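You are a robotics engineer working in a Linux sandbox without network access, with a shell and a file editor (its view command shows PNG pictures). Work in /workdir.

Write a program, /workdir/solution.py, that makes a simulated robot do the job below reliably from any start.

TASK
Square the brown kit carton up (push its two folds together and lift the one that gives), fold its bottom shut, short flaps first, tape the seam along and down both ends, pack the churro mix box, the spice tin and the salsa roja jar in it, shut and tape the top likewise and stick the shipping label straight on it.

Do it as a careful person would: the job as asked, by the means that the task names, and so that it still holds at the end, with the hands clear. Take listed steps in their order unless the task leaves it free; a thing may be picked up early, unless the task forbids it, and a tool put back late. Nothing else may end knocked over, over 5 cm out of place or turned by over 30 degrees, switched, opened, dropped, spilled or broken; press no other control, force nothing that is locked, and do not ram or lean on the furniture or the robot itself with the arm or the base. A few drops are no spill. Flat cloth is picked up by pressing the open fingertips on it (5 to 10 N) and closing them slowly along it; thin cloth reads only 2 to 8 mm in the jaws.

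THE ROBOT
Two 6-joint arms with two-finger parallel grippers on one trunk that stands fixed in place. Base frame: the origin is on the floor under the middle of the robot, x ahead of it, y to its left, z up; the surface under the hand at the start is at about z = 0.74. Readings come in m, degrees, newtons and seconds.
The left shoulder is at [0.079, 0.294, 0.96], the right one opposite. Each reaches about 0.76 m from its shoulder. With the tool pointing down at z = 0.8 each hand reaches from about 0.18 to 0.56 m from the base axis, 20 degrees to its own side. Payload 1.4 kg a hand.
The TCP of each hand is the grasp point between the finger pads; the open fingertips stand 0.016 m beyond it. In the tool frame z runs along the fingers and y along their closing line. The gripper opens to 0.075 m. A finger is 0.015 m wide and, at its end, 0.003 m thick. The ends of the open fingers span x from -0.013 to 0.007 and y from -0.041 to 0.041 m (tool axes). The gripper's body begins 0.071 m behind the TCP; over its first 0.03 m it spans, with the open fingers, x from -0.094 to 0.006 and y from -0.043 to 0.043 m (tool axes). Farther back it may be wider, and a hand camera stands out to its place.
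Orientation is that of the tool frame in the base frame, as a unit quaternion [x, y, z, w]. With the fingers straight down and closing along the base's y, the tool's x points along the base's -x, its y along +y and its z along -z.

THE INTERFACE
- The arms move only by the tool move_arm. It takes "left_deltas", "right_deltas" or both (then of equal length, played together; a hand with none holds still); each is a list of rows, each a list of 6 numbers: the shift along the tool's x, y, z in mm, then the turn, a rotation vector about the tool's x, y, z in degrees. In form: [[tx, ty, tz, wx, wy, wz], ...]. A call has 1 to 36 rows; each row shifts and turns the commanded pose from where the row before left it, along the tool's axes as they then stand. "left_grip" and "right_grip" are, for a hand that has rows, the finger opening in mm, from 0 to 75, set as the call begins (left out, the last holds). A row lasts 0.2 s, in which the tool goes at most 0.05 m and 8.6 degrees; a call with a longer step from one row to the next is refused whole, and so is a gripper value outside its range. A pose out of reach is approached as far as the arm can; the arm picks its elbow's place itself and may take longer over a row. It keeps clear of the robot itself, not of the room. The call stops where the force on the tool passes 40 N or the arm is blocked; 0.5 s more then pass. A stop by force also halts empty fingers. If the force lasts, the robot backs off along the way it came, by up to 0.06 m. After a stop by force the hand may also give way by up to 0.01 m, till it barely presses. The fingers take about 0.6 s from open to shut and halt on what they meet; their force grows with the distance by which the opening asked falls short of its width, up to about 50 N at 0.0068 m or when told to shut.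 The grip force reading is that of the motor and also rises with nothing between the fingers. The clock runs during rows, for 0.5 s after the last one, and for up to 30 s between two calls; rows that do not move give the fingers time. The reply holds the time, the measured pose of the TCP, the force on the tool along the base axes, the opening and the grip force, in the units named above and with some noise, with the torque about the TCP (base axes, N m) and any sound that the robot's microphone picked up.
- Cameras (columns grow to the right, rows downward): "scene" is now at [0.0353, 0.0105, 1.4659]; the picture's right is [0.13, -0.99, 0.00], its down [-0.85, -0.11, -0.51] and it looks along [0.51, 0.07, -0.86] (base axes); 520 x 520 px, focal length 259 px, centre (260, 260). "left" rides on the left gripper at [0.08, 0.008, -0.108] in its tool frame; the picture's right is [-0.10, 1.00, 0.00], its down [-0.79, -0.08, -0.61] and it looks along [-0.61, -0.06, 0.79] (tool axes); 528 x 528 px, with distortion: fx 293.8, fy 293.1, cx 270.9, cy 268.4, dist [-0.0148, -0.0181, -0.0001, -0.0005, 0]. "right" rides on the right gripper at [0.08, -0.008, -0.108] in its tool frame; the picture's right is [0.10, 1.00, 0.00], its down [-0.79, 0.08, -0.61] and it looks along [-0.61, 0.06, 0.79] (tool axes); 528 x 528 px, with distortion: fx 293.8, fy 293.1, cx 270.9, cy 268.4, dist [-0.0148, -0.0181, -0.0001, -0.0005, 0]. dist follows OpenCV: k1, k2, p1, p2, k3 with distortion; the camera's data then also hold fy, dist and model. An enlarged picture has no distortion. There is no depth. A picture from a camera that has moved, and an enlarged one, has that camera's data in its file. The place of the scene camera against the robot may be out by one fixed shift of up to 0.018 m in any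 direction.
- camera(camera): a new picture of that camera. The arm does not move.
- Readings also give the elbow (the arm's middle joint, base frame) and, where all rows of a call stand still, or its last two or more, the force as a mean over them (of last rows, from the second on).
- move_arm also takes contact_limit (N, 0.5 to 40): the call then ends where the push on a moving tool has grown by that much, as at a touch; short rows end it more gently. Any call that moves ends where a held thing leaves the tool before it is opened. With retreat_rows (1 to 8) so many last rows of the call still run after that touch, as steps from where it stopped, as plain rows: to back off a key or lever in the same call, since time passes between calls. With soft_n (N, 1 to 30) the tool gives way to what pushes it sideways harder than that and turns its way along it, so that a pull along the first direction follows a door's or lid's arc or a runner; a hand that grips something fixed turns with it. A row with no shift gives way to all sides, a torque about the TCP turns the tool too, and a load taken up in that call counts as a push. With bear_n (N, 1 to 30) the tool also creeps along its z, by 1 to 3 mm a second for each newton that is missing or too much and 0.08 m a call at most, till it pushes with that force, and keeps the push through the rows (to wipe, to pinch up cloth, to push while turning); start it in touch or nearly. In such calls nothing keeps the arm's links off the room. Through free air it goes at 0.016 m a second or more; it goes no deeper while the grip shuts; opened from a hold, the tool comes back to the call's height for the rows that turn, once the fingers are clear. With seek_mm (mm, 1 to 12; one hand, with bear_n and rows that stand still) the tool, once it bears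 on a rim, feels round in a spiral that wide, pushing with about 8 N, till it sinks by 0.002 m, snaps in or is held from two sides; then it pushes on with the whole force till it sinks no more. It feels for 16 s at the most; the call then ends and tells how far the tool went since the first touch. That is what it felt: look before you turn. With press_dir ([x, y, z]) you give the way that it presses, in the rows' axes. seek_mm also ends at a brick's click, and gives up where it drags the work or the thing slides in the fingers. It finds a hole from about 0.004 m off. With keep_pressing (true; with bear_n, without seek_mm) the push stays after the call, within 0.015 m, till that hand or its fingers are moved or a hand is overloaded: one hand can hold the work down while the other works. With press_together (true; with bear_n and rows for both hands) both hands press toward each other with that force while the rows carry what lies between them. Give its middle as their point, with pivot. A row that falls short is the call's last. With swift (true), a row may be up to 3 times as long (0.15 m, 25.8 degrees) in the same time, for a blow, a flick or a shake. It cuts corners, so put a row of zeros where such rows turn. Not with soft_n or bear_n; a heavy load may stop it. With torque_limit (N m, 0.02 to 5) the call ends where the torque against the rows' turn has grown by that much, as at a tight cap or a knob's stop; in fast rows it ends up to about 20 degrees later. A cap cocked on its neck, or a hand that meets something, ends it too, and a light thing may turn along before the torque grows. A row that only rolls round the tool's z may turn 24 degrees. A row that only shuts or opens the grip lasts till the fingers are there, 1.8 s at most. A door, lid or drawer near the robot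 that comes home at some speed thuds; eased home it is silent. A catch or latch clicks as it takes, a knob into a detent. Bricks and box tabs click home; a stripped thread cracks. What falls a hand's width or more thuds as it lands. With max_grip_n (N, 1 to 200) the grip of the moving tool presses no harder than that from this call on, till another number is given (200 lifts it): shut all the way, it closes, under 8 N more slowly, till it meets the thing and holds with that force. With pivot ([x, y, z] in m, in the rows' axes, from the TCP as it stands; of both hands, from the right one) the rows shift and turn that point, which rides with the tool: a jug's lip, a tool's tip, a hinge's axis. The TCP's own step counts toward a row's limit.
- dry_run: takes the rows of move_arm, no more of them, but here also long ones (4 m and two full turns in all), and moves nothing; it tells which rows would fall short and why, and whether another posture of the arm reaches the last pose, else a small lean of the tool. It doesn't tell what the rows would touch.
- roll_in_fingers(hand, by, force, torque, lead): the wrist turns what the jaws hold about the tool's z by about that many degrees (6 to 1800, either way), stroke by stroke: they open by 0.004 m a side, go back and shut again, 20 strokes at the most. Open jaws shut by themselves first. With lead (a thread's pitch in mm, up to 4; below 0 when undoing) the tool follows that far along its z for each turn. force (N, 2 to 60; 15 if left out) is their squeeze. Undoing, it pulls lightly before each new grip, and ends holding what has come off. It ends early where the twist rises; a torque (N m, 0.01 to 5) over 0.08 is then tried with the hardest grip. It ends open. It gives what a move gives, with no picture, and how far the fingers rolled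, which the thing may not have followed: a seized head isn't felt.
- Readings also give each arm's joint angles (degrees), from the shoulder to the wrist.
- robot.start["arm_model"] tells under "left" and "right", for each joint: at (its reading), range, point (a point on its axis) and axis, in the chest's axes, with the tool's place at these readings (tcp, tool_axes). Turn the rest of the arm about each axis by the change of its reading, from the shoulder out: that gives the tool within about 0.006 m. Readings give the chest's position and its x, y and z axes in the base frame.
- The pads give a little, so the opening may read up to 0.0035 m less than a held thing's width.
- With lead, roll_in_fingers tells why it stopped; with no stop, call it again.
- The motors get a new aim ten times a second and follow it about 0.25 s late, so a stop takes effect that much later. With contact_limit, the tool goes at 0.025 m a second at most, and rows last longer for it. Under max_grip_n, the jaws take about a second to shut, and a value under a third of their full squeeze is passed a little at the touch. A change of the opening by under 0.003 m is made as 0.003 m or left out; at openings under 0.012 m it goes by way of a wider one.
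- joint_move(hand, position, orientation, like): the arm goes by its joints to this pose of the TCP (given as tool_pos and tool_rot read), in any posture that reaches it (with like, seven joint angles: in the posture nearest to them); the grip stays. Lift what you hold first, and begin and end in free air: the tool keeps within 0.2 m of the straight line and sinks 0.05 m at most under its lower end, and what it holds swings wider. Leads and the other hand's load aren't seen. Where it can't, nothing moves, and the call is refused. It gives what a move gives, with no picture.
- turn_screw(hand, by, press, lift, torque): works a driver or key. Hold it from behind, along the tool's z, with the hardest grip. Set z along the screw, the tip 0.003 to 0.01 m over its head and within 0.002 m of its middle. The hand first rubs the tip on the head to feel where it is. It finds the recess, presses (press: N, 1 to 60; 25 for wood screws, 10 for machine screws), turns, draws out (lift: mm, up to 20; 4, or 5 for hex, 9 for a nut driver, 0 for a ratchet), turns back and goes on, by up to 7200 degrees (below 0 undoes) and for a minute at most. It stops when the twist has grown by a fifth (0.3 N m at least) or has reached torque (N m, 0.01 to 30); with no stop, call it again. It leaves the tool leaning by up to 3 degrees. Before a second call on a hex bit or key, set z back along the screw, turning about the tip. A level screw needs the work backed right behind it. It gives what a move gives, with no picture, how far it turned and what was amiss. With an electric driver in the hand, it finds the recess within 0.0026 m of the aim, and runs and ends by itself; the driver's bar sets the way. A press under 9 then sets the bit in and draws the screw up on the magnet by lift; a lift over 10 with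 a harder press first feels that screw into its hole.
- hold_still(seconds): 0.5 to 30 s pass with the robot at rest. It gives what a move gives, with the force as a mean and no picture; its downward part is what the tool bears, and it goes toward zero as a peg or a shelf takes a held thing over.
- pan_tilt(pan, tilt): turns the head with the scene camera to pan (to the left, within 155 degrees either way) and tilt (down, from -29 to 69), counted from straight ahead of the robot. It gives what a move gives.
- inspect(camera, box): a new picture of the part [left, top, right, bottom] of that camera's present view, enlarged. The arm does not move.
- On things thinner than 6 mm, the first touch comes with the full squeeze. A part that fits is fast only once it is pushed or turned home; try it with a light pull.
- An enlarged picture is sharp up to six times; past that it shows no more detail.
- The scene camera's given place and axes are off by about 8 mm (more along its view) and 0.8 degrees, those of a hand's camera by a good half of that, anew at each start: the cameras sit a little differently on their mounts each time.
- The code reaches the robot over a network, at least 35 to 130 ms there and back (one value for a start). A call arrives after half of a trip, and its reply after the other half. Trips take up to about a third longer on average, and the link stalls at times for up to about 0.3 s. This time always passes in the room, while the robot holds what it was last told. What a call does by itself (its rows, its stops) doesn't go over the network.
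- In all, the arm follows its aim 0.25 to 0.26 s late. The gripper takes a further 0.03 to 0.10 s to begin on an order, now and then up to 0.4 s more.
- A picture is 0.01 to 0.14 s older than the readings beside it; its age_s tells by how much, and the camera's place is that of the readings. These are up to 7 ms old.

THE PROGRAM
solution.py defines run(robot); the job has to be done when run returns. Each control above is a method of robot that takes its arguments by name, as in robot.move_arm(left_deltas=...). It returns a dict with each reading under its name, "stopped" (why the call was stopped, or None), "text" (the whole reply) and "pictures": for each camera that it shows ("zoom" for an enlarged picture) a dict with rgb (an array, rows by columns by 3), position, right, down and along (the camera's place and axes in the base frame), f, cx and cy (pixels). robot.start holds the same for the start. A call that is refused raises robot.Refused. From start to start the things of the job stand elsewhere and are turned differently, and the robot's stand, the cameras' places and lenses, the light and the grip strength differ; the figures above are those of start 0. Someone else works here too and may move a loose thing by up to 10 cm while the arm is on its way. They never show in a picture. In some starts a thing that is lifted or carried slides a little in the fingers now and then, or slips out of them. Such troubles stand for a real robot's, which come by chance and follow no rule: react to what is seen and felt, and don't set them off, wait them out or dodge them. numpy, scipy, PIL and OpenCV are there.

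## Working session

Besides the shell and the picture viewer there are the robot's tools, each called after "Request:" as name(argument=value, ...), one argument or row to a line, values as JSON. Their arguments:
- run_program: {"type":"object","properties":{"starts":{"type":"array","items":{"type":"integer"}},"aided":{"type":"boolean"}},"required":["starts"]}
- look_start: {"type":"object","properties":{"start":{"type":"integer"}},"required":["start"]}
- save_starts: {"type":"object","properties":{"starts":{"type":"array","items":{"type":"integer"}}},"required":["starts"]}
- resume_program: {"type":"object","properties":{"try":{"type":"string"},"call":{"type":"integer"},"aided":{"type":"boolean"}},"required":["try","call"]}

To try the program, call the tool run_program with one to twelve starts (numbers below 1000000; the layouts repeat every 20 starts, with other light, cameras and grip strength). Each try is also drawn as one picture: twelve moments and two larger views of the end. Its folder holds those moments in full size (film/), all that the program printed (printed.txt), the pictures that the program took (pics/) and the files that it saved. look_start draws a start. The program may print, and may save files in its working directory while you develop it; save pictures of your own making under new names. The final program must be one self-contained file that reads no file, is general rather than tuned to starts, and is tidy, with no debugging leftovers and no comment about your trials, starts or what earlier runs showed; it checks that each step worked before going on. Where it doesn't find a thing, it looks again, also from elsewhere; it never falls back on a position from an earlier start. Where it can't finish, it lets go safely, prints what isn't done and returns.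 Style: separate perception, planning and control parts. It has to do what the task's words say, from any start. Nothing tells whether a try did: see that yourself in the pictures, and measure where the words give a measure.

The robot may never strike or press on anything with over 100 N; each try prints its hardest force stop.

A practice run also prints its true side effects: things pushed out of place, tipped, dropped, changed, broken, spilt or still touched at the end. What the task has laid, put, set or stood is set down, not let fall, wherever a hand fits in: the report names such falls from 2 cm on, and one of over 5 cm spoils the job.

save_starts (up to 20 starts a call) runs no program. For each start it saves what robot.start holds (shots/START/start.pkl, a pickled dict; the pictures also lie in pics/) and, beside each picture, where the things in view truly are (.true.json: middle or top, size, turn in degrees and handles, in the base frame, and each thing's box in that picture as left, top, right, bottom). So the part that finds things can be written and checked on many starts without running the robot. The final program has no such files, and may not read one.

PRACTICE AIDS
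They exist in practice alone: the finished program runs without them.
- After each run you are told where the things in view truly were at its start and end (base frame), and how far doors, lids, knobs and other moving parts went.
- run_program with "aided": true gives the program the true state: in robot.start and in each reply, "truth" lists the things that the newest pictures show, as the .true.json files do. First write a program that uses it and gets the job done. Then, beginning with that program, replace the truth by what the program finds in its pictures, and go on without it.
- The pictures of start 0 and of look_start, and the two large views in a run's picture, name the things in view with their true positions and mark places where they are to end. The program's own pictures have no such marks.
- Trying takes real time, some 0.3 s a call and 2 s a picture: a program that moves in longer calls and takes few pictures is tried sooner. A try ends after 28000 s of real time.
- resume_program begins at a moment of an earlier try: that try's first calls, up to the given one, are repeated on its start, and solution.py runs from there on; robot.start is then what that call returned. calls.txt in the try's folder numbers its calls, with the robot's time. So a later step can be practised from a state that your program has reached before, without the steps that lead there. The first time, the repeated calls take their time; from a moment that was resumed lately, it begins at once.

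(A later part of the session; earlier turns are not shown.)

```bash
cd /workdir; cat src/54_carton.py
```

```text
# ======================================================================================
# Planning: strokes on the carton
# ======================================================================================

SKID = .006  # so far open, the right hand's lower finger rides on the table and the upper one meets the fold
FOLD_TIPS = {LEFT: fingertip(0, -1), RIGHT: fingertip(SKID, 1)}
SQUEEZE, CARTON_WEIGHT = 10., .9


def poses_of(aims):
    return np.array([aim.T for aim in aims])


def fold_aim(carton, hand, style, along, up, force=(0, 0), lean=51):
    """A fingertip at a place in the carton's cross-section."""
    tilt, skew = style
    R = rot(Z, skew) @ rot(X, tilt) @ frame(SIDE[hand] * sin(lean) * X - cos(lean) * Z, -Y)
    return Aim(carton.ground @ placed(R, FOLD_TIPS[hand], np.array([along, 0, up])),
               carton.ground[:3, :3] @ [force[0], 0, force[1]], FOLD_TIPS[hand])


def raising(carton, styles, corner, push, slack=0.):
    """Both hands on the two folds at this corner angle, pushed toward each other."""
    fold = np.array([LENGTH / 2, BOARD]) + (BREADTH + slack) * np.array([cos(corner), sin(corner)])
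    force = push * unit(fold + [LENGTH / 2, 0])
    lean = np.interp(corner, [50, 100], [51, 62])
    return {LEFT: fold_aim(carton, LEFT, styles[LEFT], -LENGTH / 2 - slack, .002, (force[0], -3), lean),
            RIGHT: fold_aim(carton, RIGHT, styles[RIGHT], *fold, -force)}


def skidding(carton, styles, off, up, push=0., press=0.):
    """Both hands beside the folds of the flat carton."""
    return {LEFT: fold_aim(carton, LEFT, styles[LEFT], -LENGTH / 2 - off, .002 + up, (push, -press)),
            RIGHT: fold_aim(carton, RIGHT, styles[RIGHT], LENGTH / 2 + BREADTH + off, .007 + up, (-push, -press))}


def squaring_strokes(carton, styles):
    steps = [skidding(carton, styles, .02, up) for up in (.04, 0)] + [raising(carton, styles, c, 0) for c in (30, 70, 100, 135)]
    return {hand: poses_of([step[hand] for step in steps]) for hand in HANDS}


def plan_squaring(places, table, solids):
    """For each place of the flat carton: each hand's tilt and skew for squaring it there, and a score."""
    styles = {LEFT: [(tilt, skew) for tilt in (0, 10, 20) for skew in (-15, 0, 15)], RIGHT: [(0, skew) for skew in (-25, -12, 0)]}
    origin = Carton((0, 0, 0), corner=FLAT)
    strokes = {hand: np.array([squaring_strokes(origin, dict.fromkeys(HANDS, style))[hand] for style in styles[hand]])
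               for hand in HANDS}
    dislikes = {hand: np.abs(np.array(styles[hand]) - [10 * (hand == LEFT), 0]).sum(1) / 100 for hand in HANDS}
    outline = edge_points(origin.faces())
    for place in places:
        T = planar(*place, 0)
        room = clearance(apply(T, outline), 0, solids[1:])
        if min(apply(T, [[-.14, 0, 0], [.29, 0, 0]])[:, 0]) < table[0] + .04 or room < .001:
            yield None, -9
        else:
            scores = {hand: graded(merit(hand, T @ strokes[hand], hand_balls(0), solids, .005), dislikes[hand]) for hand in HANDS}
            yield ({hand: styles[hand][scores[hand].argmax()] for hand in HANDS},
                   sum(score.max() for score in scores.values()) - 40 * max(.016 - room, 0))


def attitudes(directions, rolls=range(0, 360, 30)):
    return np.array([frame(z, Z + .01 * Y) @ rot(Z, roll) for z in directions for roll in rolls])


def cone(axis, angles):
    """Directions at these angles from an axis."""
    axes = frame(axis, np.array([.3, .5, .8]))
    return [axes @ (sin(a) * heading(b) + cos(a) * Z) for a in angles for b in np.arange(0, 360, min(360, 15 / (sin(a) + .01)))]


def touching(hand, strokes, boards, solids, width=0., spare=0.):
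    """The merit of strokes (n, steps, 4, 4) in which only the tips may touch each step's boards, or come within the spare distance."""
    balls = hand_balls(width)
    merits = merit(hand, strokes, balls, solids, .012)
    away = np.linalg.norm(balls[:, None, :3] - [fingertip(width, finger) for finger in (-1, 1)], axis=-1).min(1)
    body = np.c_[balls[:, :3], balls[:, 3] + np.minimum(.08 * away - .002, .004)][away > .012]
    for k, step in enumerate(boards):
        keep = merits > 0
        middles, radii = arm_balls(hand, inverse(hand, strokes[keep, k])[0], body)
        merits[keep] = np.minimum(merits[keep], (clearance(middles, radii, step) + .005 - spare) / (.008 + spare))
    return merits


def at_tips(axes, points, tip=fingertip()):
    """Tool poses (n, steps, 4, 4) with axes (n, steps or 1, 3, 3) that have the tip at the points (steps, 3)."""
    axes = np.broadcast_to(axes, (len(axes), len(points), 3, 3))
    poses = np.broadcast_to(np.eye(4), axes.shape[:2] + (4, 4)).copy()
    poses[..., :3, :3], poses[..., :3, 3] = axes, points - axes @ tip
    return poses


def approached(strokes, shifts, steps=(0,)):
    """Strokes (n, steps, 4, 4) followed by the poses from which they are begun or to which they are left."""
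    extra = strokes[:, steps].copy()
    extra[..., :3, 3] += shifts
    return np.concatenate([strokes, extra], 1)


def graded(merits, dislikes):
    return np.where(merits > 0, merits - dislikes, -9)


def pick(strokes, merits, dislikes):
    scores = graded(merits, dislikes)
    return strokes[scores.argmax()], scores.max()


def strained(hand, poses, forces):
    """The joint angles that are commanded for the fingertips to exert the forces, and the share of each that they then exert."""
    q = inverse(hand, poses)[0]
    yielding, share = straining(hand, q, fingertip(), forces)
    return q + yielding, share


STRAINED_SLACK = .012  # the robot keeps the commanded postures apart as well, but they need less room


def pick_pair(strokes, scores, balls, enough=.03, forces=None):
    """The best stroke of each hand among those in which the two arms keep apart, step by step."""
    best, bodies = {}, {}
    for hand in HANDS:
        usable = np.flatnonzero(scores[hand] > -9)
        if not len(usable):
            return None, -9
        poses = strokes[hand][usable]
        q = np.stack([inverse(hand, poses)[0]] + ([strained(hand, poses, forces[hand][usable])[0]] if forces else []), 1)
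        middles, radii = arm_balls(hand, q, balls[hand])
        intrusion = (radii - SIDE[hand] * middles[..., 1]).max(-1).mean((1, 2))
        chosen = np.union1d(*(np.argsort(weight * intrusion - scores[hand][usable])[:12] for weight in (0, 25)))
        best[hand], bodies[hand] = usable[chosen], (middles[chosen], radii)
    slack = STRAINED_SLACK * np.arange(1 + bool(forces))
    room = np.array([(apart((middles, bodies[LEFT][1]), bodies[RIGHT]).min(-1) + slack).min(-1) for middles in bodies[LEFT][0]])
    joint = graded(np.minimum(1.5 * room / enough - .5, 1), 1 - (scores[LEFT][best[LEFT], None] + scores[RIGHT][best[RIGHT]]) / 2)
    chosen = np.unravel_index(joint.argmax(), joint.shape)
    return {hand: strokes[hand][best[hand][k]] for hand, k in zip(HANDS, chosen)}, joint.max()


PAD_SLANTS = [(0, 0)] + [(r * cos(a), r * sin(a)) for r in (7, 14) for a in range(0, 360, 45)]  # up to here the rubber meets a board
BARE_SLANTS = [(r * cos(a), r * sin(a)) for r in (28, 42, 55) for a in range(0, 360, 45)]


def slanted(normal, slants, rolls=range(0, 360, 30)):
    """Tool axes that lean from a board's inward normal by these angles toward the tool's x and y, and how far they lean."""
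    leans = np.array([turn([y, -x, 0]) for x, y in slants])
    return (attitudes([normal], rolls)[:, None] @ leans).reshape(-1, 3, 3), np.tile(np.linalg.norm(slants, axis=1), len(rolls))


def sliding_way(flat, goal, solids):
    """The places through which the flat carton comes to the goal, on a bow where that takes it round something."""
    outline = edge_points(flat.but(place=(0, 0, 0)).faces())
    shares = np.linspace(0, 1, 9)[:, None]

    def way(bow):
        return flat.place + shares * (goal - flat.place) + 4 * shares * (1 - shares) * bow

    def score(bow):
        room = clearance(np.array([apply(planar(*place, 0), outline) for place in way(bow)[1:-1]]), 0, solids[1:])
        return np.minimum(room, .02).sum() - np.abs(bow) @ [.1, .1, .0003]

    return way(max(np.array(list(itertools.product((0, -.02, -.04), (0, -.03), (0, 6)))), key=score))[::2]


def plan_sliding(start, goal, table, solids):
    """Fingertips pressed on the flat carton along its way, and their opening: both hands steer it, or else the right one draws it."""
    path = np.array([planar(*place, TABLE) for place in sliding_way(start, goal.place, solids)])

    def presses(hand, alongs, slants, width):
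        axes, leans = slanted(-Z, slants)
        spots = np.array([(x, y, .009 + .02 * max(x, 0)) for x in alongs for y in (0, -.035, -.075)])
        strokes = np.concatenate([path @ at_tips(axes[:, None], spot[None]) for spot in spots])
        merits = merit(hand, approached(strokes, .03 * Z), hand_balls(width), solids, .012) * (strokes[..., 0, 3].min(1) > table[0] + .03)
        return strokes, graded(merits, np.tile(leans / 50, len(spots)) + np.repeat(3 * np.abs(spots - [alongs[0], 0, 0]).sum(1), len(axes)))

    if abs(goal.place[2] - start.place[2]) > 5:
        strokes, scores = {}, {}
        for hand, alongs in ((LEFT, (-.06, -.085, -.02)), (RIGHT, (.17, .22))):
            strokes[hand], scores[hand] = presses(hand, alongs, PAD_SLANTS, 0)
        poses, score = pick_pair(strokes, scores, dict.fromkeys(HANDS, hand_balls(0)))
        if score > -9:
            return (poses, 0), score
    strokes, scores = presses(RIGHT, (.075, .03, .12), [(0, 0), (8, 0), (15, 0), (-12, 0)], OPEN)
    return ({RIGHT: strokes[scores.argmax()]}, OPEN), scores.max()


def turning_path(start, goal, angle, lift):
    """Poses of the carton as it is lifted, rolled about its length and set down."""
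    corners = apply(inv(start.T), start.faces().reshape(-1, 3))
    path = [start.T]
    for t in np.linspace(0, 1, 2 + max(1, abs(angle) // 22)):
        place = start.place + (goal.place - start.place) * t
        middle = start.T[:3, 3] + (goal.T[:3, 3] - start.T[:3, 3]) * t
        R = rot(Z, place[2] - start.place[2]) @ start.T[:3, :3] @ rot(X, angle * t)
        path.append(pose([*middle[:2], TABLE + lift - (corners @ R[2]).min()], R))
    return np.array(path + [pose(goal.T[:3, 3], path[-1][:3, :3])])


LEADING_GAP = .07  # of the fingers round a flap


def plan_flap_grip(carton, end, wall, path, bends, solids):
    """A hand that holds a flap, bent out by these angles along the carton's path: its poses, then those to come from and to leave to."""
    side = rot(Y, 180 - 90 * WALLS.index(wall))
    crease = side @ ([0, end * LONG_HINGE, (BREADTH + BOARD) / 2] if wall in LONG else [0, end * SHORT_HINGE, (LENGTH + BOARD) / 2])
    flaps = path @ np.array([pose(crease, side @ rot(X, end * bend)) for bend in bends])
    styles = np.array(list(itertools.product((0, -.022, .022, -.04, .04), (.042, .053, .064), range(-60, 61, 10), (-1, 1))))
    grips = np.array([pose([along, end * out, 0], rot(Z, lean) @ frame(-end * Y, sign * X)) for along, out, lean, sign in styles])
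    balls = hand_balls(LEADING_GAP)
    flap = solid(np.eye(4), [LENGTH if wall in LONG else BREADTH, 2 * FLAP, 0])
    fitting = clearance(np.array([apply(grip, balls[:, :3]) for grip in grips]), balls[:, 3], [flap]) > .007
    styles, grips = styles[fitting], grips[fitting]
    strokes = approached(flaps @ grips[:, None], .06 * end * np.array([path[0, :3, 1], flaps[-1, :3, 1]]), (0, -1))
    others = sheets(np.delete(carton.faces(), 4 + 2 * WALLS.index(wall) + (end > 0), 0))
    boards = [[(T @ inv(carton.T) @ board, half) for board, half in others] for T in (*path, path[0], path[-1])]
    plans = []
    for hand in HANDS:
        merits = np.minimum(*(touching(hand, strokes[:, steps], [boards[k] for k in steps], solids, width, .01)
                              for steps, width in (([0, -3, -2, -1], LEADING_GAP), (range(1, len(path) - 1), BOARD))))
        crossing = np.maximum(-SIDE[hand] * apply_all(strokes[:, 0], -.2 * Z)[:, 1], 0)
        poses, score = pick(strokes, merits, np.abs(styles - [0, .042, 0, 0]) @ [6, 8, .003, 0] + 4 * crossing + .3 * (wall in SHORT))
        plans.append(((hand, poses), score))
    return max(plans, key=lambda plan: plan[1])


def plan_leading(start, goal, solids):
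    """Sliding the carton by one of the flaps that stand out."""
    path = turning_path(start, goal, 0, .002)
    if start.stance == LYING:
        flaps = itertools.product([-1] * (not start.base) + [1] * bool(start.long.max() < 20), ("back", *SHORT))
    else:
        flaps = [(1, wall) for wall, angle in zip(LONG, start.long) if angle < 20]
    return max((plan_flap_grip(start, *flap, path, np.zeros(len(path)), solids) for flap in flaps),
               key=lambda plan: plan[1], default=(None, -9))


STANDING = np.array([(0, 18, 0), (20, 3, .004), (40, 0, .016), (60, 4, .018), (78, 7, .012), (78, 7, 0), (90, -4, 0)])  # roll, flap's bend, lift


def plan_standing(lying, goal, solids):
    """Rolling the carton up by the upper flap of its near end; its far lower edge is set down first."""
    corners = apply(inv(lying.T), lying.faces().reshape(-1, 3))
    edge = np.array([0, corners[:, 1].max(), -FLANK])
    upright = pose(goal.T[:3, 3], goal.ground[:3, :3] @ rot(X, -90))
    path = []
    for roll, _, lift in STANDING:
        t = min(roll / STANDING[-2, 0], 1)
        R = rot(Z, t * (goal.place[2] - lying.place[2])) @ lying.T[:3, :3] @ rot(X, -roll)
        path.append(placed(R, edge, apply(lying.T, edge) * (1 - t) + apply(upright, edge) * t + lift * Z))
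    return plan_flap_grip(lying, -1, "back", np.array(path), STANDING[:, 1], solids)


TURNING_GAPS = .07, .055, .04  # of the left fingers


def plan_turning(start, goal, angle, solids):
    """For a carton with a shut end: the left hand's two fingertips turn it, the right hand's one is its pivot."""
    path = turning_path(start, goal, angle, .015 if angle else .003)
    ends = {hand: apply_all(path, -SIDE[hand] * END * X) for hand in HANDS}
    boards = [[solid(T, [2 * END, .25, 2 * FLANK])] for T in path]
    styles = np.array(list(itertools.product([-14, -7, 0, 6, 12] + [-45, -30, 28, 40] * (not angle), range(0, 360, 15))))
    grips = np.array([rot(X, roll) @ frame(X, Z) @ rot(Y, skew) for skew, roll in styles])
    left = at_tips(path[:, :3, :3] @ grips[:, None], ends[LEFT])
    outward = .025 * path[[0, -1], :3, 0]
    picks = [(*pick(left, touching(LEFT, approached(left, -outward, (0, -1)), boards, solids, width),
                    np.abs(styles[:, 0]) / 70 + 15 * (TURNING_GAPS[0] - width)), width) for width in TURNING_GAPS]
    left, left_score, width = max(picks, key=lambda found: found[1])
    yaws = np.array([rot(Z, azimuth(T[:3, 0])) for T in path])
    axes, leans = slanted(-X, PAD_SLANTS + BARE_SLANTS)
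    right = at_tips(yaws @ axes[:, None], ends[RIGHT])
    right, right_score = pick(right, touching(RIGHT, approached(right, outward, (0, -1)), boards, solids), leans / 100)
    return ({LEFT: left, RIGHT: right}, path[:, :3, 0], width), min(left_score, right_score)


def on_flap(carton, wall, angle, radius, along=0.):
    """A point on the outside of an upper flap that is folded in by the angle, and the way to push it."""
    out = {"left": -X, "right": X, "front": Y, "back": -Y}[wall]
    hinge = out * LENGTH / 2 + (SHORT_HINGE - LONG_HINGE) * Z if wall in SHORT else out * BREADTH / 2
    normal = out * cos(angle) + Z * sin(angle)
    point = hinge + radius * (Z * cos(angle) - out * sin(angle)) + BOARD * normal + along * (Y if wall in SHORT else X)
    return apply(carton.lid, point), -carton.lid[:3, :3] @ normal


def against_flap(carton, wall, steps, axes, along):
    """For shut fingers with axes (n, steps or 1, 3, 3) that just touch a flap at each angle and radius: the strokes, the flap's
    normals, how far the tips stay off it because its edge meets the fingers' side, and the ways in which they push."""
    points, normals = map(np.array, zip(*(on_flap(carton, wall, angle, radius, along) for angle, radius in steps)))
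    radial = np.array([on_flap(carton, wall, angle, radius + 1, along)[0] for angle, radius in steps]) - points
    strokes = at_tips(axes, points)
    out, ahead = (np.einsum("nsij,si->nsj", strokes[..., :3, :3], axis) @ (finger_edges(0) - fingertip()).T for axis in (radial, normals))
    off, more = (np.where(out < reach - np.array(steps)[:, 1:], ahead, 0).max(-1) for reach in (FLAP, FLAP + .01))
    strokes[..., :3, 3] -= off[..., None] * normals
    return strokes, normals, off, unit(.01 * normals - (more - off)[..., None] * radial)


CREASED = 27  # the angle at which a short flap rests after its creasing


def plan_creasing(carton, wall, solids):
    """Bending a flap in between the jaws, which unlike a push cannot set a loose carton askew."""
    plans = []
    for deepest in (54, 50, 45):
        bends = -np.array([0, .33 * deepest, .66 * deepest, deepest, CREASED])
        plan, score = plan_flap_grip(carton, 1, wall, np.array([carton.T] * len(bends)), bends, solids)
        plans.append((plan, score + (deepest - 47) / 10 * (score > -9)))
    return max(plans, key=lambda plan: plan[1])


def plan_overbending(carton, solids):
    """Each hand bends its creased short flap far past level with its shut fingers, which may lie along it at last."""
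    steps = [(0, .058), (30, .058), (58, .056), (85, .052), (108, .052), (128, .055), (152, .058)]
    boards = [sheets(carton.but(short=max(angle, CREASED)).faces()) for angle, _ in steps[:-2]]
    boards += 2 * [sheets(carton.faces()[[0, 2, 5, 9]])]
    styles = np.array(list(itertools.product(range(0, 24, 4), (-20, -10, 0, 10, 20), (-20, -10, 0, 10, 20))))
    strokes, scores, pushes = {}, {}, {}
    for hand in HANDS:
        axes = np.array([carton.lid[:3, :3] @ rot(X, roll) @ rot(Y, -SIDE[hand] * lean) @ frame(-Z, heading(yaw - 90))
                         for lean, yaw, roll in styles])
        strokes[hand], pushes[hand], off, _ = against_flap(carton, hand, steps, axes[:, None], -.025)
        merits = touching(hand, strokes[hand], boards, solids)
        scores[hand] = graded(merits, np.abs(styles - [8, 0, 0]) @ [.01, .005, .008] + 60 * np.maximum(off[:, -1] - .004, 0))
    poses, score = pick_pair(strokes, scores, dict.fromkeys(HANDS, hand_balls(0)), .02)
    return (poses, pushes), score


ALONG_SEAM = {LEFT: -.055, RIGHT: .015}  # where each hand works on the long flaps
PLOUGHING = 0, 18, 36, 54, 72, 90  # the angles through which a long flap is folded
RADII = {LEFT: (.06, .056, .054, .055, .056, .053), RIGHT: (.06, .056, .054, .052, .047, .048)}  # of the fingertips meanwhile
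STRAYING = {LEFT: (4, 4, 4, 4, 4, 2), RIGHT: (4, 4, 4, 4, 1, 1)}  # the most force with which they keep to these
GRIPPING_GAP, HOLDING_GAP = .06, .042  # of the left fingers round the near flap, and on both flaps
PINNING, BACKING = 19., 4.5  # the forces that hold the flaps down, and the carton against a push
SPREADING = 10, 11, 13, PINNING
SPRUNG = 50  # the angle to which a shut long flap springs back


def ploughs(carton, hand, axes):
    """Strokes, with the poses to come from, in which the shut fingers' side bears steeply on a long flap's edge; and their pushes."""
    strokes, _, _, pushes = against_flap(carton, LONG[hand == LEFT], list(zip(PLOUGHING, RADII[hand])), axes, ALONG_SEAM[hand])
    return approached(strokes, -.025 * pushes[:, :1]), pushes


def plan_long_flaps(carton, solids):
    """The right hand ploughs the far flap down while the left grips the near one, and pins it while the left ploughs the near one
    down, twists on the spot and spreads its fingers over both."""
    R, count = carton.lid[:3, :3], len(PLOUGHING)

    def boards(far, near):
        return sheets(carton.but(short=90, long=np.minimum([far, near], 90)).faces())

    def awkward(pushes):
        return np.abs(np.degrees(np.arcsin(-pushes[:, :3, 2])) - 50).max(1) / 30

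    def weak(hand, poses):
        return 5 * (1 - strained(hand, poses, -PINNING * Z)[1])

    def steady(strokes, *forces):
        return np.broadcast_to(forces, (len(strokes), len(forces), 3))

    pins = attitudes(cone(unit([-.5, .1, -1]), (0, 12, 24)), range(0, 360, 20))
    axes = np.concatenate([R @ np.array([rot(X, roll * share) for share in (1, 1, 1, .7, .35, 0)]) @ pins[:, None] for roll in (0, 15, 30, 42)])
    right, pushes = ploughs(carton, RIGHT, axes)
    usable = awkward(pushes) < .8
    right, pushes = right[usable], pushes[usable]
    merits = touching(RIGHT, right, [boards(angle + 25, 0) for angle in PLOUGHING] + [boards(0, 0)], solids)
    swinging = sheets([carton.but(long=angle).faces()[9] for angle in (30, 45)])
    passing = clearance(*arm_balls(RIGHT, inverse(RIGHT, right[:, count - 1])[0], hand_balls(0)), swinging)
    merits = np.minimum(merits, (passing - .014) / .018)
    scores = {RIGHT: graded(merits, awkward(pushes) + 1 + right[:, count - 1, 2, 2] + weak(RIGHT, right[:, count - 1]))}
    forces = {RIGHT: np.concatenate([10 * pushes, steady(right, 0 * Z, *[R @ [0, -BACKING, -PINNING]] * count, *[-PINNING * Z] * 5)], 1)}

    styles = np.array(list(itertools.product((10, 20, 28, 36, 45), (-10, 0, 10, 20), (-60, -90), (0, 10, 20))))
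    leans = np.array([rot(Y, -lean) @ frame(-Z, -X) for lean in styles[:, 0]])
    holds = np.array([rot(Z, yaw) for yaw in styles[:, 1]]) @ leans

    def twisted(share, least=0):
        return np.array([R @ rot(X, max(roll * share, least)) @ hold @ rot(Z, twist * share) for hold, (_, _, twist, roll) in zip(holds, styles)])[:, None]

    left, pushes = ploughs(carton, LEFT, twisted(1))
    grip, normal = on_flap(carton, "back", 0, .048, ALONG_SEAM[LEFT])
    spot = on_flap(carton, "back", 90, RADII[LEFT][-1], ALONG_SEAM[LEFT])[0][None]
    left = np.concatenate([left, at_tips(twisted(.5, 8), spot), at_tips(twisted(0, 8), spot),
                           *(at_tips(twisted(0, roll), spot, fingertip(HOLDING_GAP, -1)) for roll in (8, 0)),
                           approached(at_tips(R @ leans[:, None], grip[None] + BOARD / 2 * normal, 0 * Z), .055 * Z)], 1)
    merits = touching(LEFT, left, [boards(90, angle + 25) for angle in PLOUGHING], solids)
    scores[LEFT] = graded(merits, awkward(pushes) + np.abs(styles[:, :2] - [20, 0]) @ [.01, .005] + weak(LEFT, left[:, count + 4]))
    forces[LEFT] = np.concatenate([steady(left, *[R @ [0, BACKING, -4]] * (count + 1)), 10 * pushes, steady(left, 0 * Z, *np.outer(SPREADING, -Z))], 1)
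    steps = {LEFT: [-2] * (count + 1) + [*range(count + 5)], RIGHT: [*range(count + 1)] + [count - 1] * (count + 5)}
    poses, score = pick_pair({LEFT: left[:, steps[LEFT]], RIGHT: right[:, steps[RIGHT]]}, scores,
                             {LEFT: hand_balls(HOLDING_GAP + .01), RIGHT: hand_balls(0)}, .02, forces)
    if poses is None:
        return None, score
    strokes = {LEFT: poses[LEFT][count + 1:-4], RIGHT: poses[RIGHT][:count + 1]}
    pushes = {hand: ploughs(carton, hand, strokes[hand][None, :count, :3, :3])[1][0] for hand in HANDS}
    return (poses[LEFT][0], strokes, pushes, poses[LEFT][-4:]), score


def gun_pose(roller, way, elevation):
    """The upright gun with its roller at a point; at elevation 0 the handle leads along the way."""
    u = -(way * cos(elevation) + Z * sin(elevation))
    v = Z * cos(elevation) - way * sin(elevation)
    return placed(np.c_[u, v, np.cross(u, v)], ROLLER, roller)


BEND = np.pi / 2 * ROLLER_RADIUS  # the roller's way round an edge
BRINK, TAIL = END + BEND + .012, END + BEND + .052  # where the tape is pressed on a wall, from above down
FIRST_WALL, LAST_WALLS = 112, (2, 10, 18, 26)  # the gun's elevation on the right wall, and the choices on the left one
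TAPE_WAY = [[(-TAIL, FIRST_WALL), (-BRINK, FIRST_WALL)], [(-END + .016, 100), (-.06, 95), (-.02, 92)],
            [(-.02, 92), (.018, 68), (.055, 40), (END - .022, 6)]]  # places and elevations up to the left wall
CUTTING = [(TAIL + .015, 40, .008), (TAIL + .015, 65, .02), (TAIL + .015, 65, .05)]
TAPING_GRASP = gun_grasp(1, -2)
LAYING, HOLDING = 6.5, np.array([-2.5, 0, -17])  # the forces with which tape is rolled on, and the carton held against that


def on_seam(carton, along, elevation, off=0.):
    """The gun with its roller on the tape's way, counted from the middle toward the left end, and the way to press."""
    past = abs(along) - END
    angle = 90 * np.clip(past / BEND, 0, 1)
    normal = -np.sign(along) * sin(angle) * X + cos(angle) * Z
    touch = np.array([-np.clip(along, -END, END), 0, BOARD - max(past - BEND, 0)])
    roller = apply(carton.lid, touch + (ROLLER_RADIUS + off) * normal)
    return gun_pose(roller, -carton.lid[:3, 0], elevation), -carton.lid[:3, :3] @ normal


def plan_taping(carton, solids):
    """The gun's elevation on the left wall, and the left hand's hold on the top meanwhile."""
    axes = attitudes(cone(-Z, (0, 15, 28, 40, 50)))
    spots = np.array(list(itertools.product((-.08, -.045, 0), (-.05, 0, .04), [BOARD])))
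    holds = np.concatenate([at_tips(axes[:, None], apply(carton.lid, [spot])) for spot in spots])
    merits = touching(LEFT, approached(holds, .03 * Z), [sheets(carton.but(short=90, long=90).faces())], solids)
    holds, spots, merits = holds[merits > 0, 0], spots.repeat(len(axes), 0)[merits > 0], merits[merits > 0]
    force, bare = carton.lid[:3, :3] @ HOLDING, hand_balls(gripped_width(GUN))
    commanded, share = strained(LEFT, holds, force)
    lefts = [arm_balls(LEFT, q, hand_balls(0)) for q in (inverse(LEFT, holds)[0], commanded)]
    dislikes = 1.2 * (1 + holds[:, 2, 2]) + 2 * np.abs(spots[:, 1]) + 3 * (1 - share)
    plans = []
    for last in LAST_WALLS * bool(len(holds)):
        steps = [on_seam(carton, along, last, off) for along, off in ((END + BEND, .02), (BRINK, 0), (TAIL + .012, 0))]
        q, margin = inverse(RIGHT, np.array([gun @ TAPING_GRASP for gun, _ in steps]))
        pressing = q + straining(RIGHT, q, apply(inv(TAPING_GRASP), ROLLER), (LAYING + 1) * steps[-1][1])[0]
        rights = arm_balls(RIGHT, q, np.vstack([bare, thing_balls(GUN, inv(TAPING_GRASP))])), arm_balls(RIGHT, np.vstack([q, pressing]), bare)
        own = min(clearance(*rights[1], PLATFORM).min() / .015, (margin.min() - 2) / 8, 1)
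        if own > 0:
            room = np.min([apart(left, (middle, radii)) for left, (middles, radii) in zip(lefts, rights) for middle in middles], 0)
            hold, score = pick(holds, np.minimum(np.minimum(merits, own), (room - .012) / .022), dislikes)
            plans.append(((last, Aim(hold, force)), score))
    return max(plans, key=lambda plan: plan[1], default=(None, -9))


def tapability(carton, solids):
    """Positive where both arms can shut and tape the carton, even if it turns a little meanwhile."""
    cartons = [carton.but(place=carton.place + [0, 0, yaw]) for yaw in (-3, 3)]
    guns = [on_seam(turned, *step)[0] for turned in cartons for step in (*sum(TAPE_WAY, []), *CUTTING)]
    return min((inverse(RIGHT, guns @ TAPING_GRASP)[1].min() - 4) / 10, plan_taping(cartons[1], solids)[1] + .2,
               plan_long_flaps(carton, solids)[1])
```

```bash
cd /workdir; cat src/58_places.py src/56_packing.py; cat tt
```

```text
# ======================================================================================
# Planning: where on the table each part of the job is done
# ======================================================================================

DRIFT = np.array([-.003, .018, -1])  # of the carton's place as it is squared


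def plan_with(plan, *arguments, solids, gun):
    """A plan that keeps off the gun if it can."""
    result, score = plan(*arguments, solids + gun)
    return result if score > .1 else plan(*arguments, solids)[0]


def squaring_sweep(carton, styles):
    return Swept([(hand, poses, 0) for hand, poses in squaring_strokes(carton.but(corner=FLAT), styles).items()])


def standing_sweep(lying, goal, solids, gun):
    hand, poses = plan_with(plan_standing, lying, goal, solids=solids, gun=gun)
    return Swept([(hand, poses, LEADING_GAP)], [lying, goal, lying.but(place=goal.place)])


def laying_sweep(start, lying, solids, gun):
    poses, lengthwise, width = plan_with(plan_turning, start, lying, -90, solids=solids, gun=gun)
    return Swept([(hand, [shifted(T, -SIDE[hand] * off * along) for T, along in zip(poses[hand], lengthwise) for off in (0, .03)],
                   width * (hand == LEFT)) for hand in HANDS], [start, lying])


class Places:
    """The carton's places for each part of the job, and what is swept over before and after the bottom is taped."""

    def __init__(self, flat, table, solids, gun):
        front, self.flat = table[0], flat.place
        self.taping = np.array([max(.445, front + .105), -.14, -88])
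        self.labelling = [self.taping, self.taping + [0, -.05, 20], self.taping + [0, -.075, 3], self.taping + [0, .065, 3]]
        packings = [Carton((x, y, -90), ON_BOTTOM) for y in (-.035, -.06, -.01) for x in {max(x, front + .1) for x in (.4, .37)}]
        self.packing = max(packings, key=lambda carton: 5 * roominess(carton) + carton.place[0] / 100
                           + min(clearance(surface_points(carton.faces()), 0, solids[1:]), .055)).place
        self.folding = [self.taping, self.taping + [-.01, .005, 3], *(np.array([self.packing[0], y, yaw]) for y, yaw in ((-.1, -80), (-.1, -70), (-.16, -75)))]

        def turning_over(place):
            lying = Carton(place, short=90, long=90)
            scores = plan_turning(lying.but(stance=ON_FLAPS), lying, -90, solids)[1], self.upright(lying, solids)[1]
            return min(*scores, .4) - 3 * lying.off(self.taping)

        shifts = [(0, 0, 0), (0, -.015, -5), (0, .015, -1), (0, -.05, -5), (-.03, -.05, -7), (-.03, -.08, -11), (0, -.085, -9)]
        self.turning = max((np.maximum(self.taping + shift, [front + .1, -1, -180]) for shift in shifts), key=turning_over)

        def ranked(places, obstacles, cost):
            plans = [(score - 1.5 * flat.off(place) - .1 * (flat.off(place) > 0) - cost(place), np.array(place), styles, score)
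                     for place, (styles, score) in zip(places, plan_squaring(places, table, obstacles))]
            return sorted(plans, key=lambda plan: -plan[0])

        def unwieldy(place):
            return -np.mean([np.clip(self.upright(Carton(place + DRIFT + shift), solids)[1], -1.5, .5) for shift in (0, [-.012, 0, 4])])

        def cramped(place):
            return 12 * max(.425 - place[0] + .0045 * (place[2] + 95), 0) + 4 * max(place[1] + .08, 0)

        grid = itertools.product(np.arange(.37, .51, .03), np.arange(-.23, .02, .03), (-108, -102, -95, -88))
        best = ranked([flat.place, *grid], solids, cramped)[:16]
        costs = {tuple(plan[1]): unwieldy(plan[1]) for plan in best}
        plans = ranked(list(costs), solids, lambda place: costs[place] + .4) + ranked(list(costs), solids + gun, costs.get)
        rank, self.squaring, styles, self.squaring_score = max(plans, key=lambda plan: plan[0])
        if rank < -3:
            raise Failure("there is no place to square the carton")
        self.early = Swept(cartons=[flat.but(place=place) for place in sliding_way(flat, self.squaring, solids)])
        self.early += squaring_sweep(Carton(self.squaring), styles)
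        lying = Carton(self.squaring + DRIFT)
        self.early += standing_sweep(lying, self.upright(lying, solids)[0], solids, gun) + Swept(cartons=[Carton(self.taping, ON_FLAPS)])
        self.late = self.turning_over_sweep(solids, [])

    def upright(self, lying, solids):
        """Where best to stand the lying carton on its far end, and the score for that."""
        others = [(self.packing[0], y, yaw) for y, yaw in ((-.1, -80), (-.04, -78), (-.1, -70), (-.16, -75), (-.05, -68))]
        plans = []
        for place in [self.taping if lying.loose else self.packing, *others]:
            goal = Carton(place, ON_FLAPS if lying.loose else ON_BOTTOM)
            plans.append((goal, plan_standing(lying, goal, solids)[1] - .15 * bool(plans)))
            if plans[-1][1] > .55:
                break
        return max(plans, key=lambda plan: plan[1])

    def turning_over_sweep(self, solids, gun):
        lying = Carton(self.turning, short=90, long=90)
        return (laying_sweep(lying.but(stance=ON_FLAPS), lying, solids, gun) + standing_sweep(lying, self.upright(lying, solids)[0], solids, gun)
                + Swept(cartons=[Carton(self.packing, ON_BOTTOM)]))


# ======================================================================================
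# Planning: packing and labelling
# ======================================================================================

FLOOR = 2 * BOARD + .004  # the height at which goods are let go

# The least and the most x, y, yaw, roll and pitch at which each of the goods is let go, in the carton's plan.
# Only the tin is low enough to lie where the short flaps swing down.
SLOTS = {BOX: ((0, -.042, 178, 0, -4), (0, -.032, 182, 22, 6)),
         TIN: ((.058, .03, 170, -22, -4), (.062, .04, 188, 0, 9)),
         JAR: ((-.018, .026, 150, -22, -6), (-.013, .04, 210, 0, 9))}


def improve(score, values, low, high, rounds=5, count=30):
    """A random search from each row of values on; gives the best values and their scores."""
    random = np.random.default_rng(0)
    for k in range(rounds):
        steps = random.normal(0, .4 * .6 ** k, (len(values), count, len(low))) * np.subtract(high, low)
        steps[:, 0] = 0
        trials = np.clip(values[:, None] + steps, low, high)
        scores = score(trials)
        values = trials[np.arange(len(values)), scores.argmax(1)]
    return values, scores.max(1)


def in_carton(carton, name, values, height):
    """Poses of one of the goods for values (..., 5) as in SLOTS, with its lowest edge at the height."""
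    T = np.zeros(values.shape[:-1] + (4, 4))
    T[..., :3, :3] = Rotation.from_euler("ZXY", values[..., 2:].reshape(-1, 3), degrees=True).as_matrix().reshape(T[..., :3, :3].shape)
    T[..., :2, 3], T[..., 2, 3], T[..., 3, 3] = values[..., :2], height + np.abs(T[..., 2, :3]) @ GOODS[name] / 2, 1
    return carton.ground @ T


def resting_in(name, T):
    """Where in the carton's plan a thing comes to lie that is let go at the pose T."""
    return planar(T[0, 3], T[1, 3] - .025 * T[1, 2], azimuth(T[:3, 0]), 2 * BOARD + GOODS[name][2] / 2)


def packing_room(carton, name, poses, grips, beside):
    """How much room the left hand and the thing have; touching other goods matters less than touching the carton."""
    faces = carton.faces()
    boards = sheets(np.concatenate([faces[:4], faces[5::2]]))
    q, margin = inverse(LEFT, poses @ grips)
    hand = arm_balls(LEFT, q, hand_balls(gripped_width(name) + .008))
    outline = np.unique(SHAPES[name][0].reshape(-1, 3).round(4), axis=0)
    thing = outline @ np.swapaxes(poses[..., :3, :3], -1, -2) + poses[..., None, :3, 3]
    soft = np.minimum(clearance(thing, 0, boards + beside), clearance(*hand, beside))
    return np.minimum(np.minimum(clearance(*hand, boards), soft + .005), (margin - 4) / 300)


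def plan_packing_grasps(carton, name, beside):
    """The best grasps on one of the goods, and the room that each leaves in the carton."""
    reach = (GOODS[name][0] - GOODS[name][1]) / 2 * .95
    grips = np.array([pose([x, 0, GOODS[name][2] / 2 - .02 + .016 * cos(lean)], frame(-Z, X) @ rot(Y, lean))
                      for lean in range(-45, 10, 9) for x in sorted({-reach, 0, reach})])
    low, high = SLOTS[name]
    rooms = improve(lambda v: packing_room(carton, name, in_carton(carton, name, v, FLOOR), grips[:, None], beside),
                    np.tile(np.mean(SLOTS[name], 0), (len(grips), 1)), low, high)[1]
    best = [k for k in np.argsort(-rooms)[:3 if name == JAR else 6] if rooms[k] > min(.004, rooms.max() - .002)]
    return grips[best], rooms[best]


def roominess(carton):
    return min(.006, *(plan_packing_grasps(carton, name, [])[1][0] for name in (BOX, JAR)))


def packing_picks(name, poses, grips, rooms, solids):
    """Scores (poses, symmetries, grips) for picking one of the goods up with each packing grasp."""
    turned = symmetries(name)[:, None] @ grips
    picks = handling(LEFT, poses, turned.reshape(-1, 4, 4), solids).reshape(len(poses), len(turned), -1)
    return graded(np.minimum(picks, .4), -100 * rooms)


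def plan_packing_way(carton, name, grip, beside):
    """Tool poses from the carton's floor up to above its flaps."""
    low, high = np.array(SLOTS[name])
    values, way = np.mean(SLOTS[name], 0)[None], []
    for rise, play in ((0, 0), (.022, 1), (.05, 1), (.08, 1), (.115, 1), (.15, .5), (.19, 0)):
        def score(trials):
            room = packing_room(carton, name, in_carton(carton, name, trials, FLOOR + rise), grip, beside)
            return np.minimum(room, .025) - np.abs(trials - values[:, None]) @ [.02, .02, 2e-5, 2e-5, 2e-5]

        values = improve(score, values, low, high, count=50)[0]
        way.append(in_carton(carton, name, values[0], FLOOR + rise) @ grip)
        low, high = values[0] + play * np.outer([-1, 1], [.012, .014, 6, 9, 4])
    return np.array(way)


PINCH, PINCH_GAP, DROOP = np.array([0, -.041, 0]), .032, .003  # where the fingertips meet on the label's overhang
TAPPING = 7.


def plan_label(label, carton, solids):
    """The left hand's pinch, the label's pose in it and on the carton, the way to lay it and the right hand's taps on it."""
    boards = sheets(carton.faces())
    styles = np.array(list(itertools.product(range(-60, 61, 15), (-1, 1), (0, 10, 20, 30))))
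    flat = np.array([placed(rot(Z, yaw) @ frame(Y, side * X), fingertip(), PINCH + .02 * sin(yaw) * X) for yaw, side, _ in styles])
    pinches = flat @ np.array([about(fingertip(), X, -side * pitch) for _, side, pitch in styles])
    strokes = label @ np.stack([pinches @ pose(-.045 * Z), pinches, pose(.07 * Z) @ pinches], 1)
    merits = np.minimum(*(merit(LEFT, strokes, hand_balls(PINCH_GAP), *obstacles) for obstacles in ((solids, .005), (boards, .03))))
    picks = graded(merits, np.abs(styles) @ [.004, 0, .012])
    best = -9, None
    for side, tilt in itertools.product((-1, 1), (28, 35, 42)):
        spot = carton.lid @ planar(0, side * (FLANK - LABEL_SIZE[0] / 2 - .006), -90, BOARD)
        arc = [spot @ pose([0, ahead, up]) @ about(PINCH, X, -tilt) for ahead, up in ((.025, .11), (.025, .07), (.009, .04), (0, .011))]
        layings = np.array(arc) @ flat[:, None]
        scores = graded(np.minimum(merit(LEFT, layings, hand_balls(.008), solids + boards, .004), picks + 1), tilt / 100 - picks)
        k = scores.argmax()
        if scores[k] > best[0]:
            best = scores[k], (pinches[k], inv(flat[k]), spot, layings[k])
    if best[1] is None:
        return None, -9
    spot, laying = best[1][2:]
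    styles = np.array(list(itertools.product((0, 15, 30, 45), (-1, 1))))
    axes = np.array([carton.lid[:3, :3] @ rot(Y, lean) @ frame(-Z, side * X) for lean, side in styles])
    taps = at_tips(axes[:, None], apply(spot, [(0, y, 0) for y in np.linspace(.046, -.046, 5)]))
    merits = touching(RIGHT, approached(taps, .03 * Z), [boards], solids, .056)
    room = apart(arm_balls(RIGHT, inverse(RIGHT, taps[:, 0])[0], hand_balls(.04)), arm_balls(LEFT, inverse(LEFT, laying[-1])[0], hand_balls(0)))
    taps, score = pick(taps, np.minimum(merits, room / .03 - .3), styles[:, 0] / 150)
    return (*best[1], taps), min(best[0], score)
#!/bin/sh
# ./tt RUN START FROM TO : trace lines
awk -v a=$3 -v b=$4 '$1>=a && $1<=b' runs/$1_start$2/trace.txt | sed 's/stopped in row/ROW/; s/; the commanded.*//; s/shut_long_flaps/slf/; s/overbend_short_flaps/over/; s/fold_short_flaps/fsf/; s/\/stroke//' | cut -d' ' -f1,3- | cut -c1-${W:-165}
```

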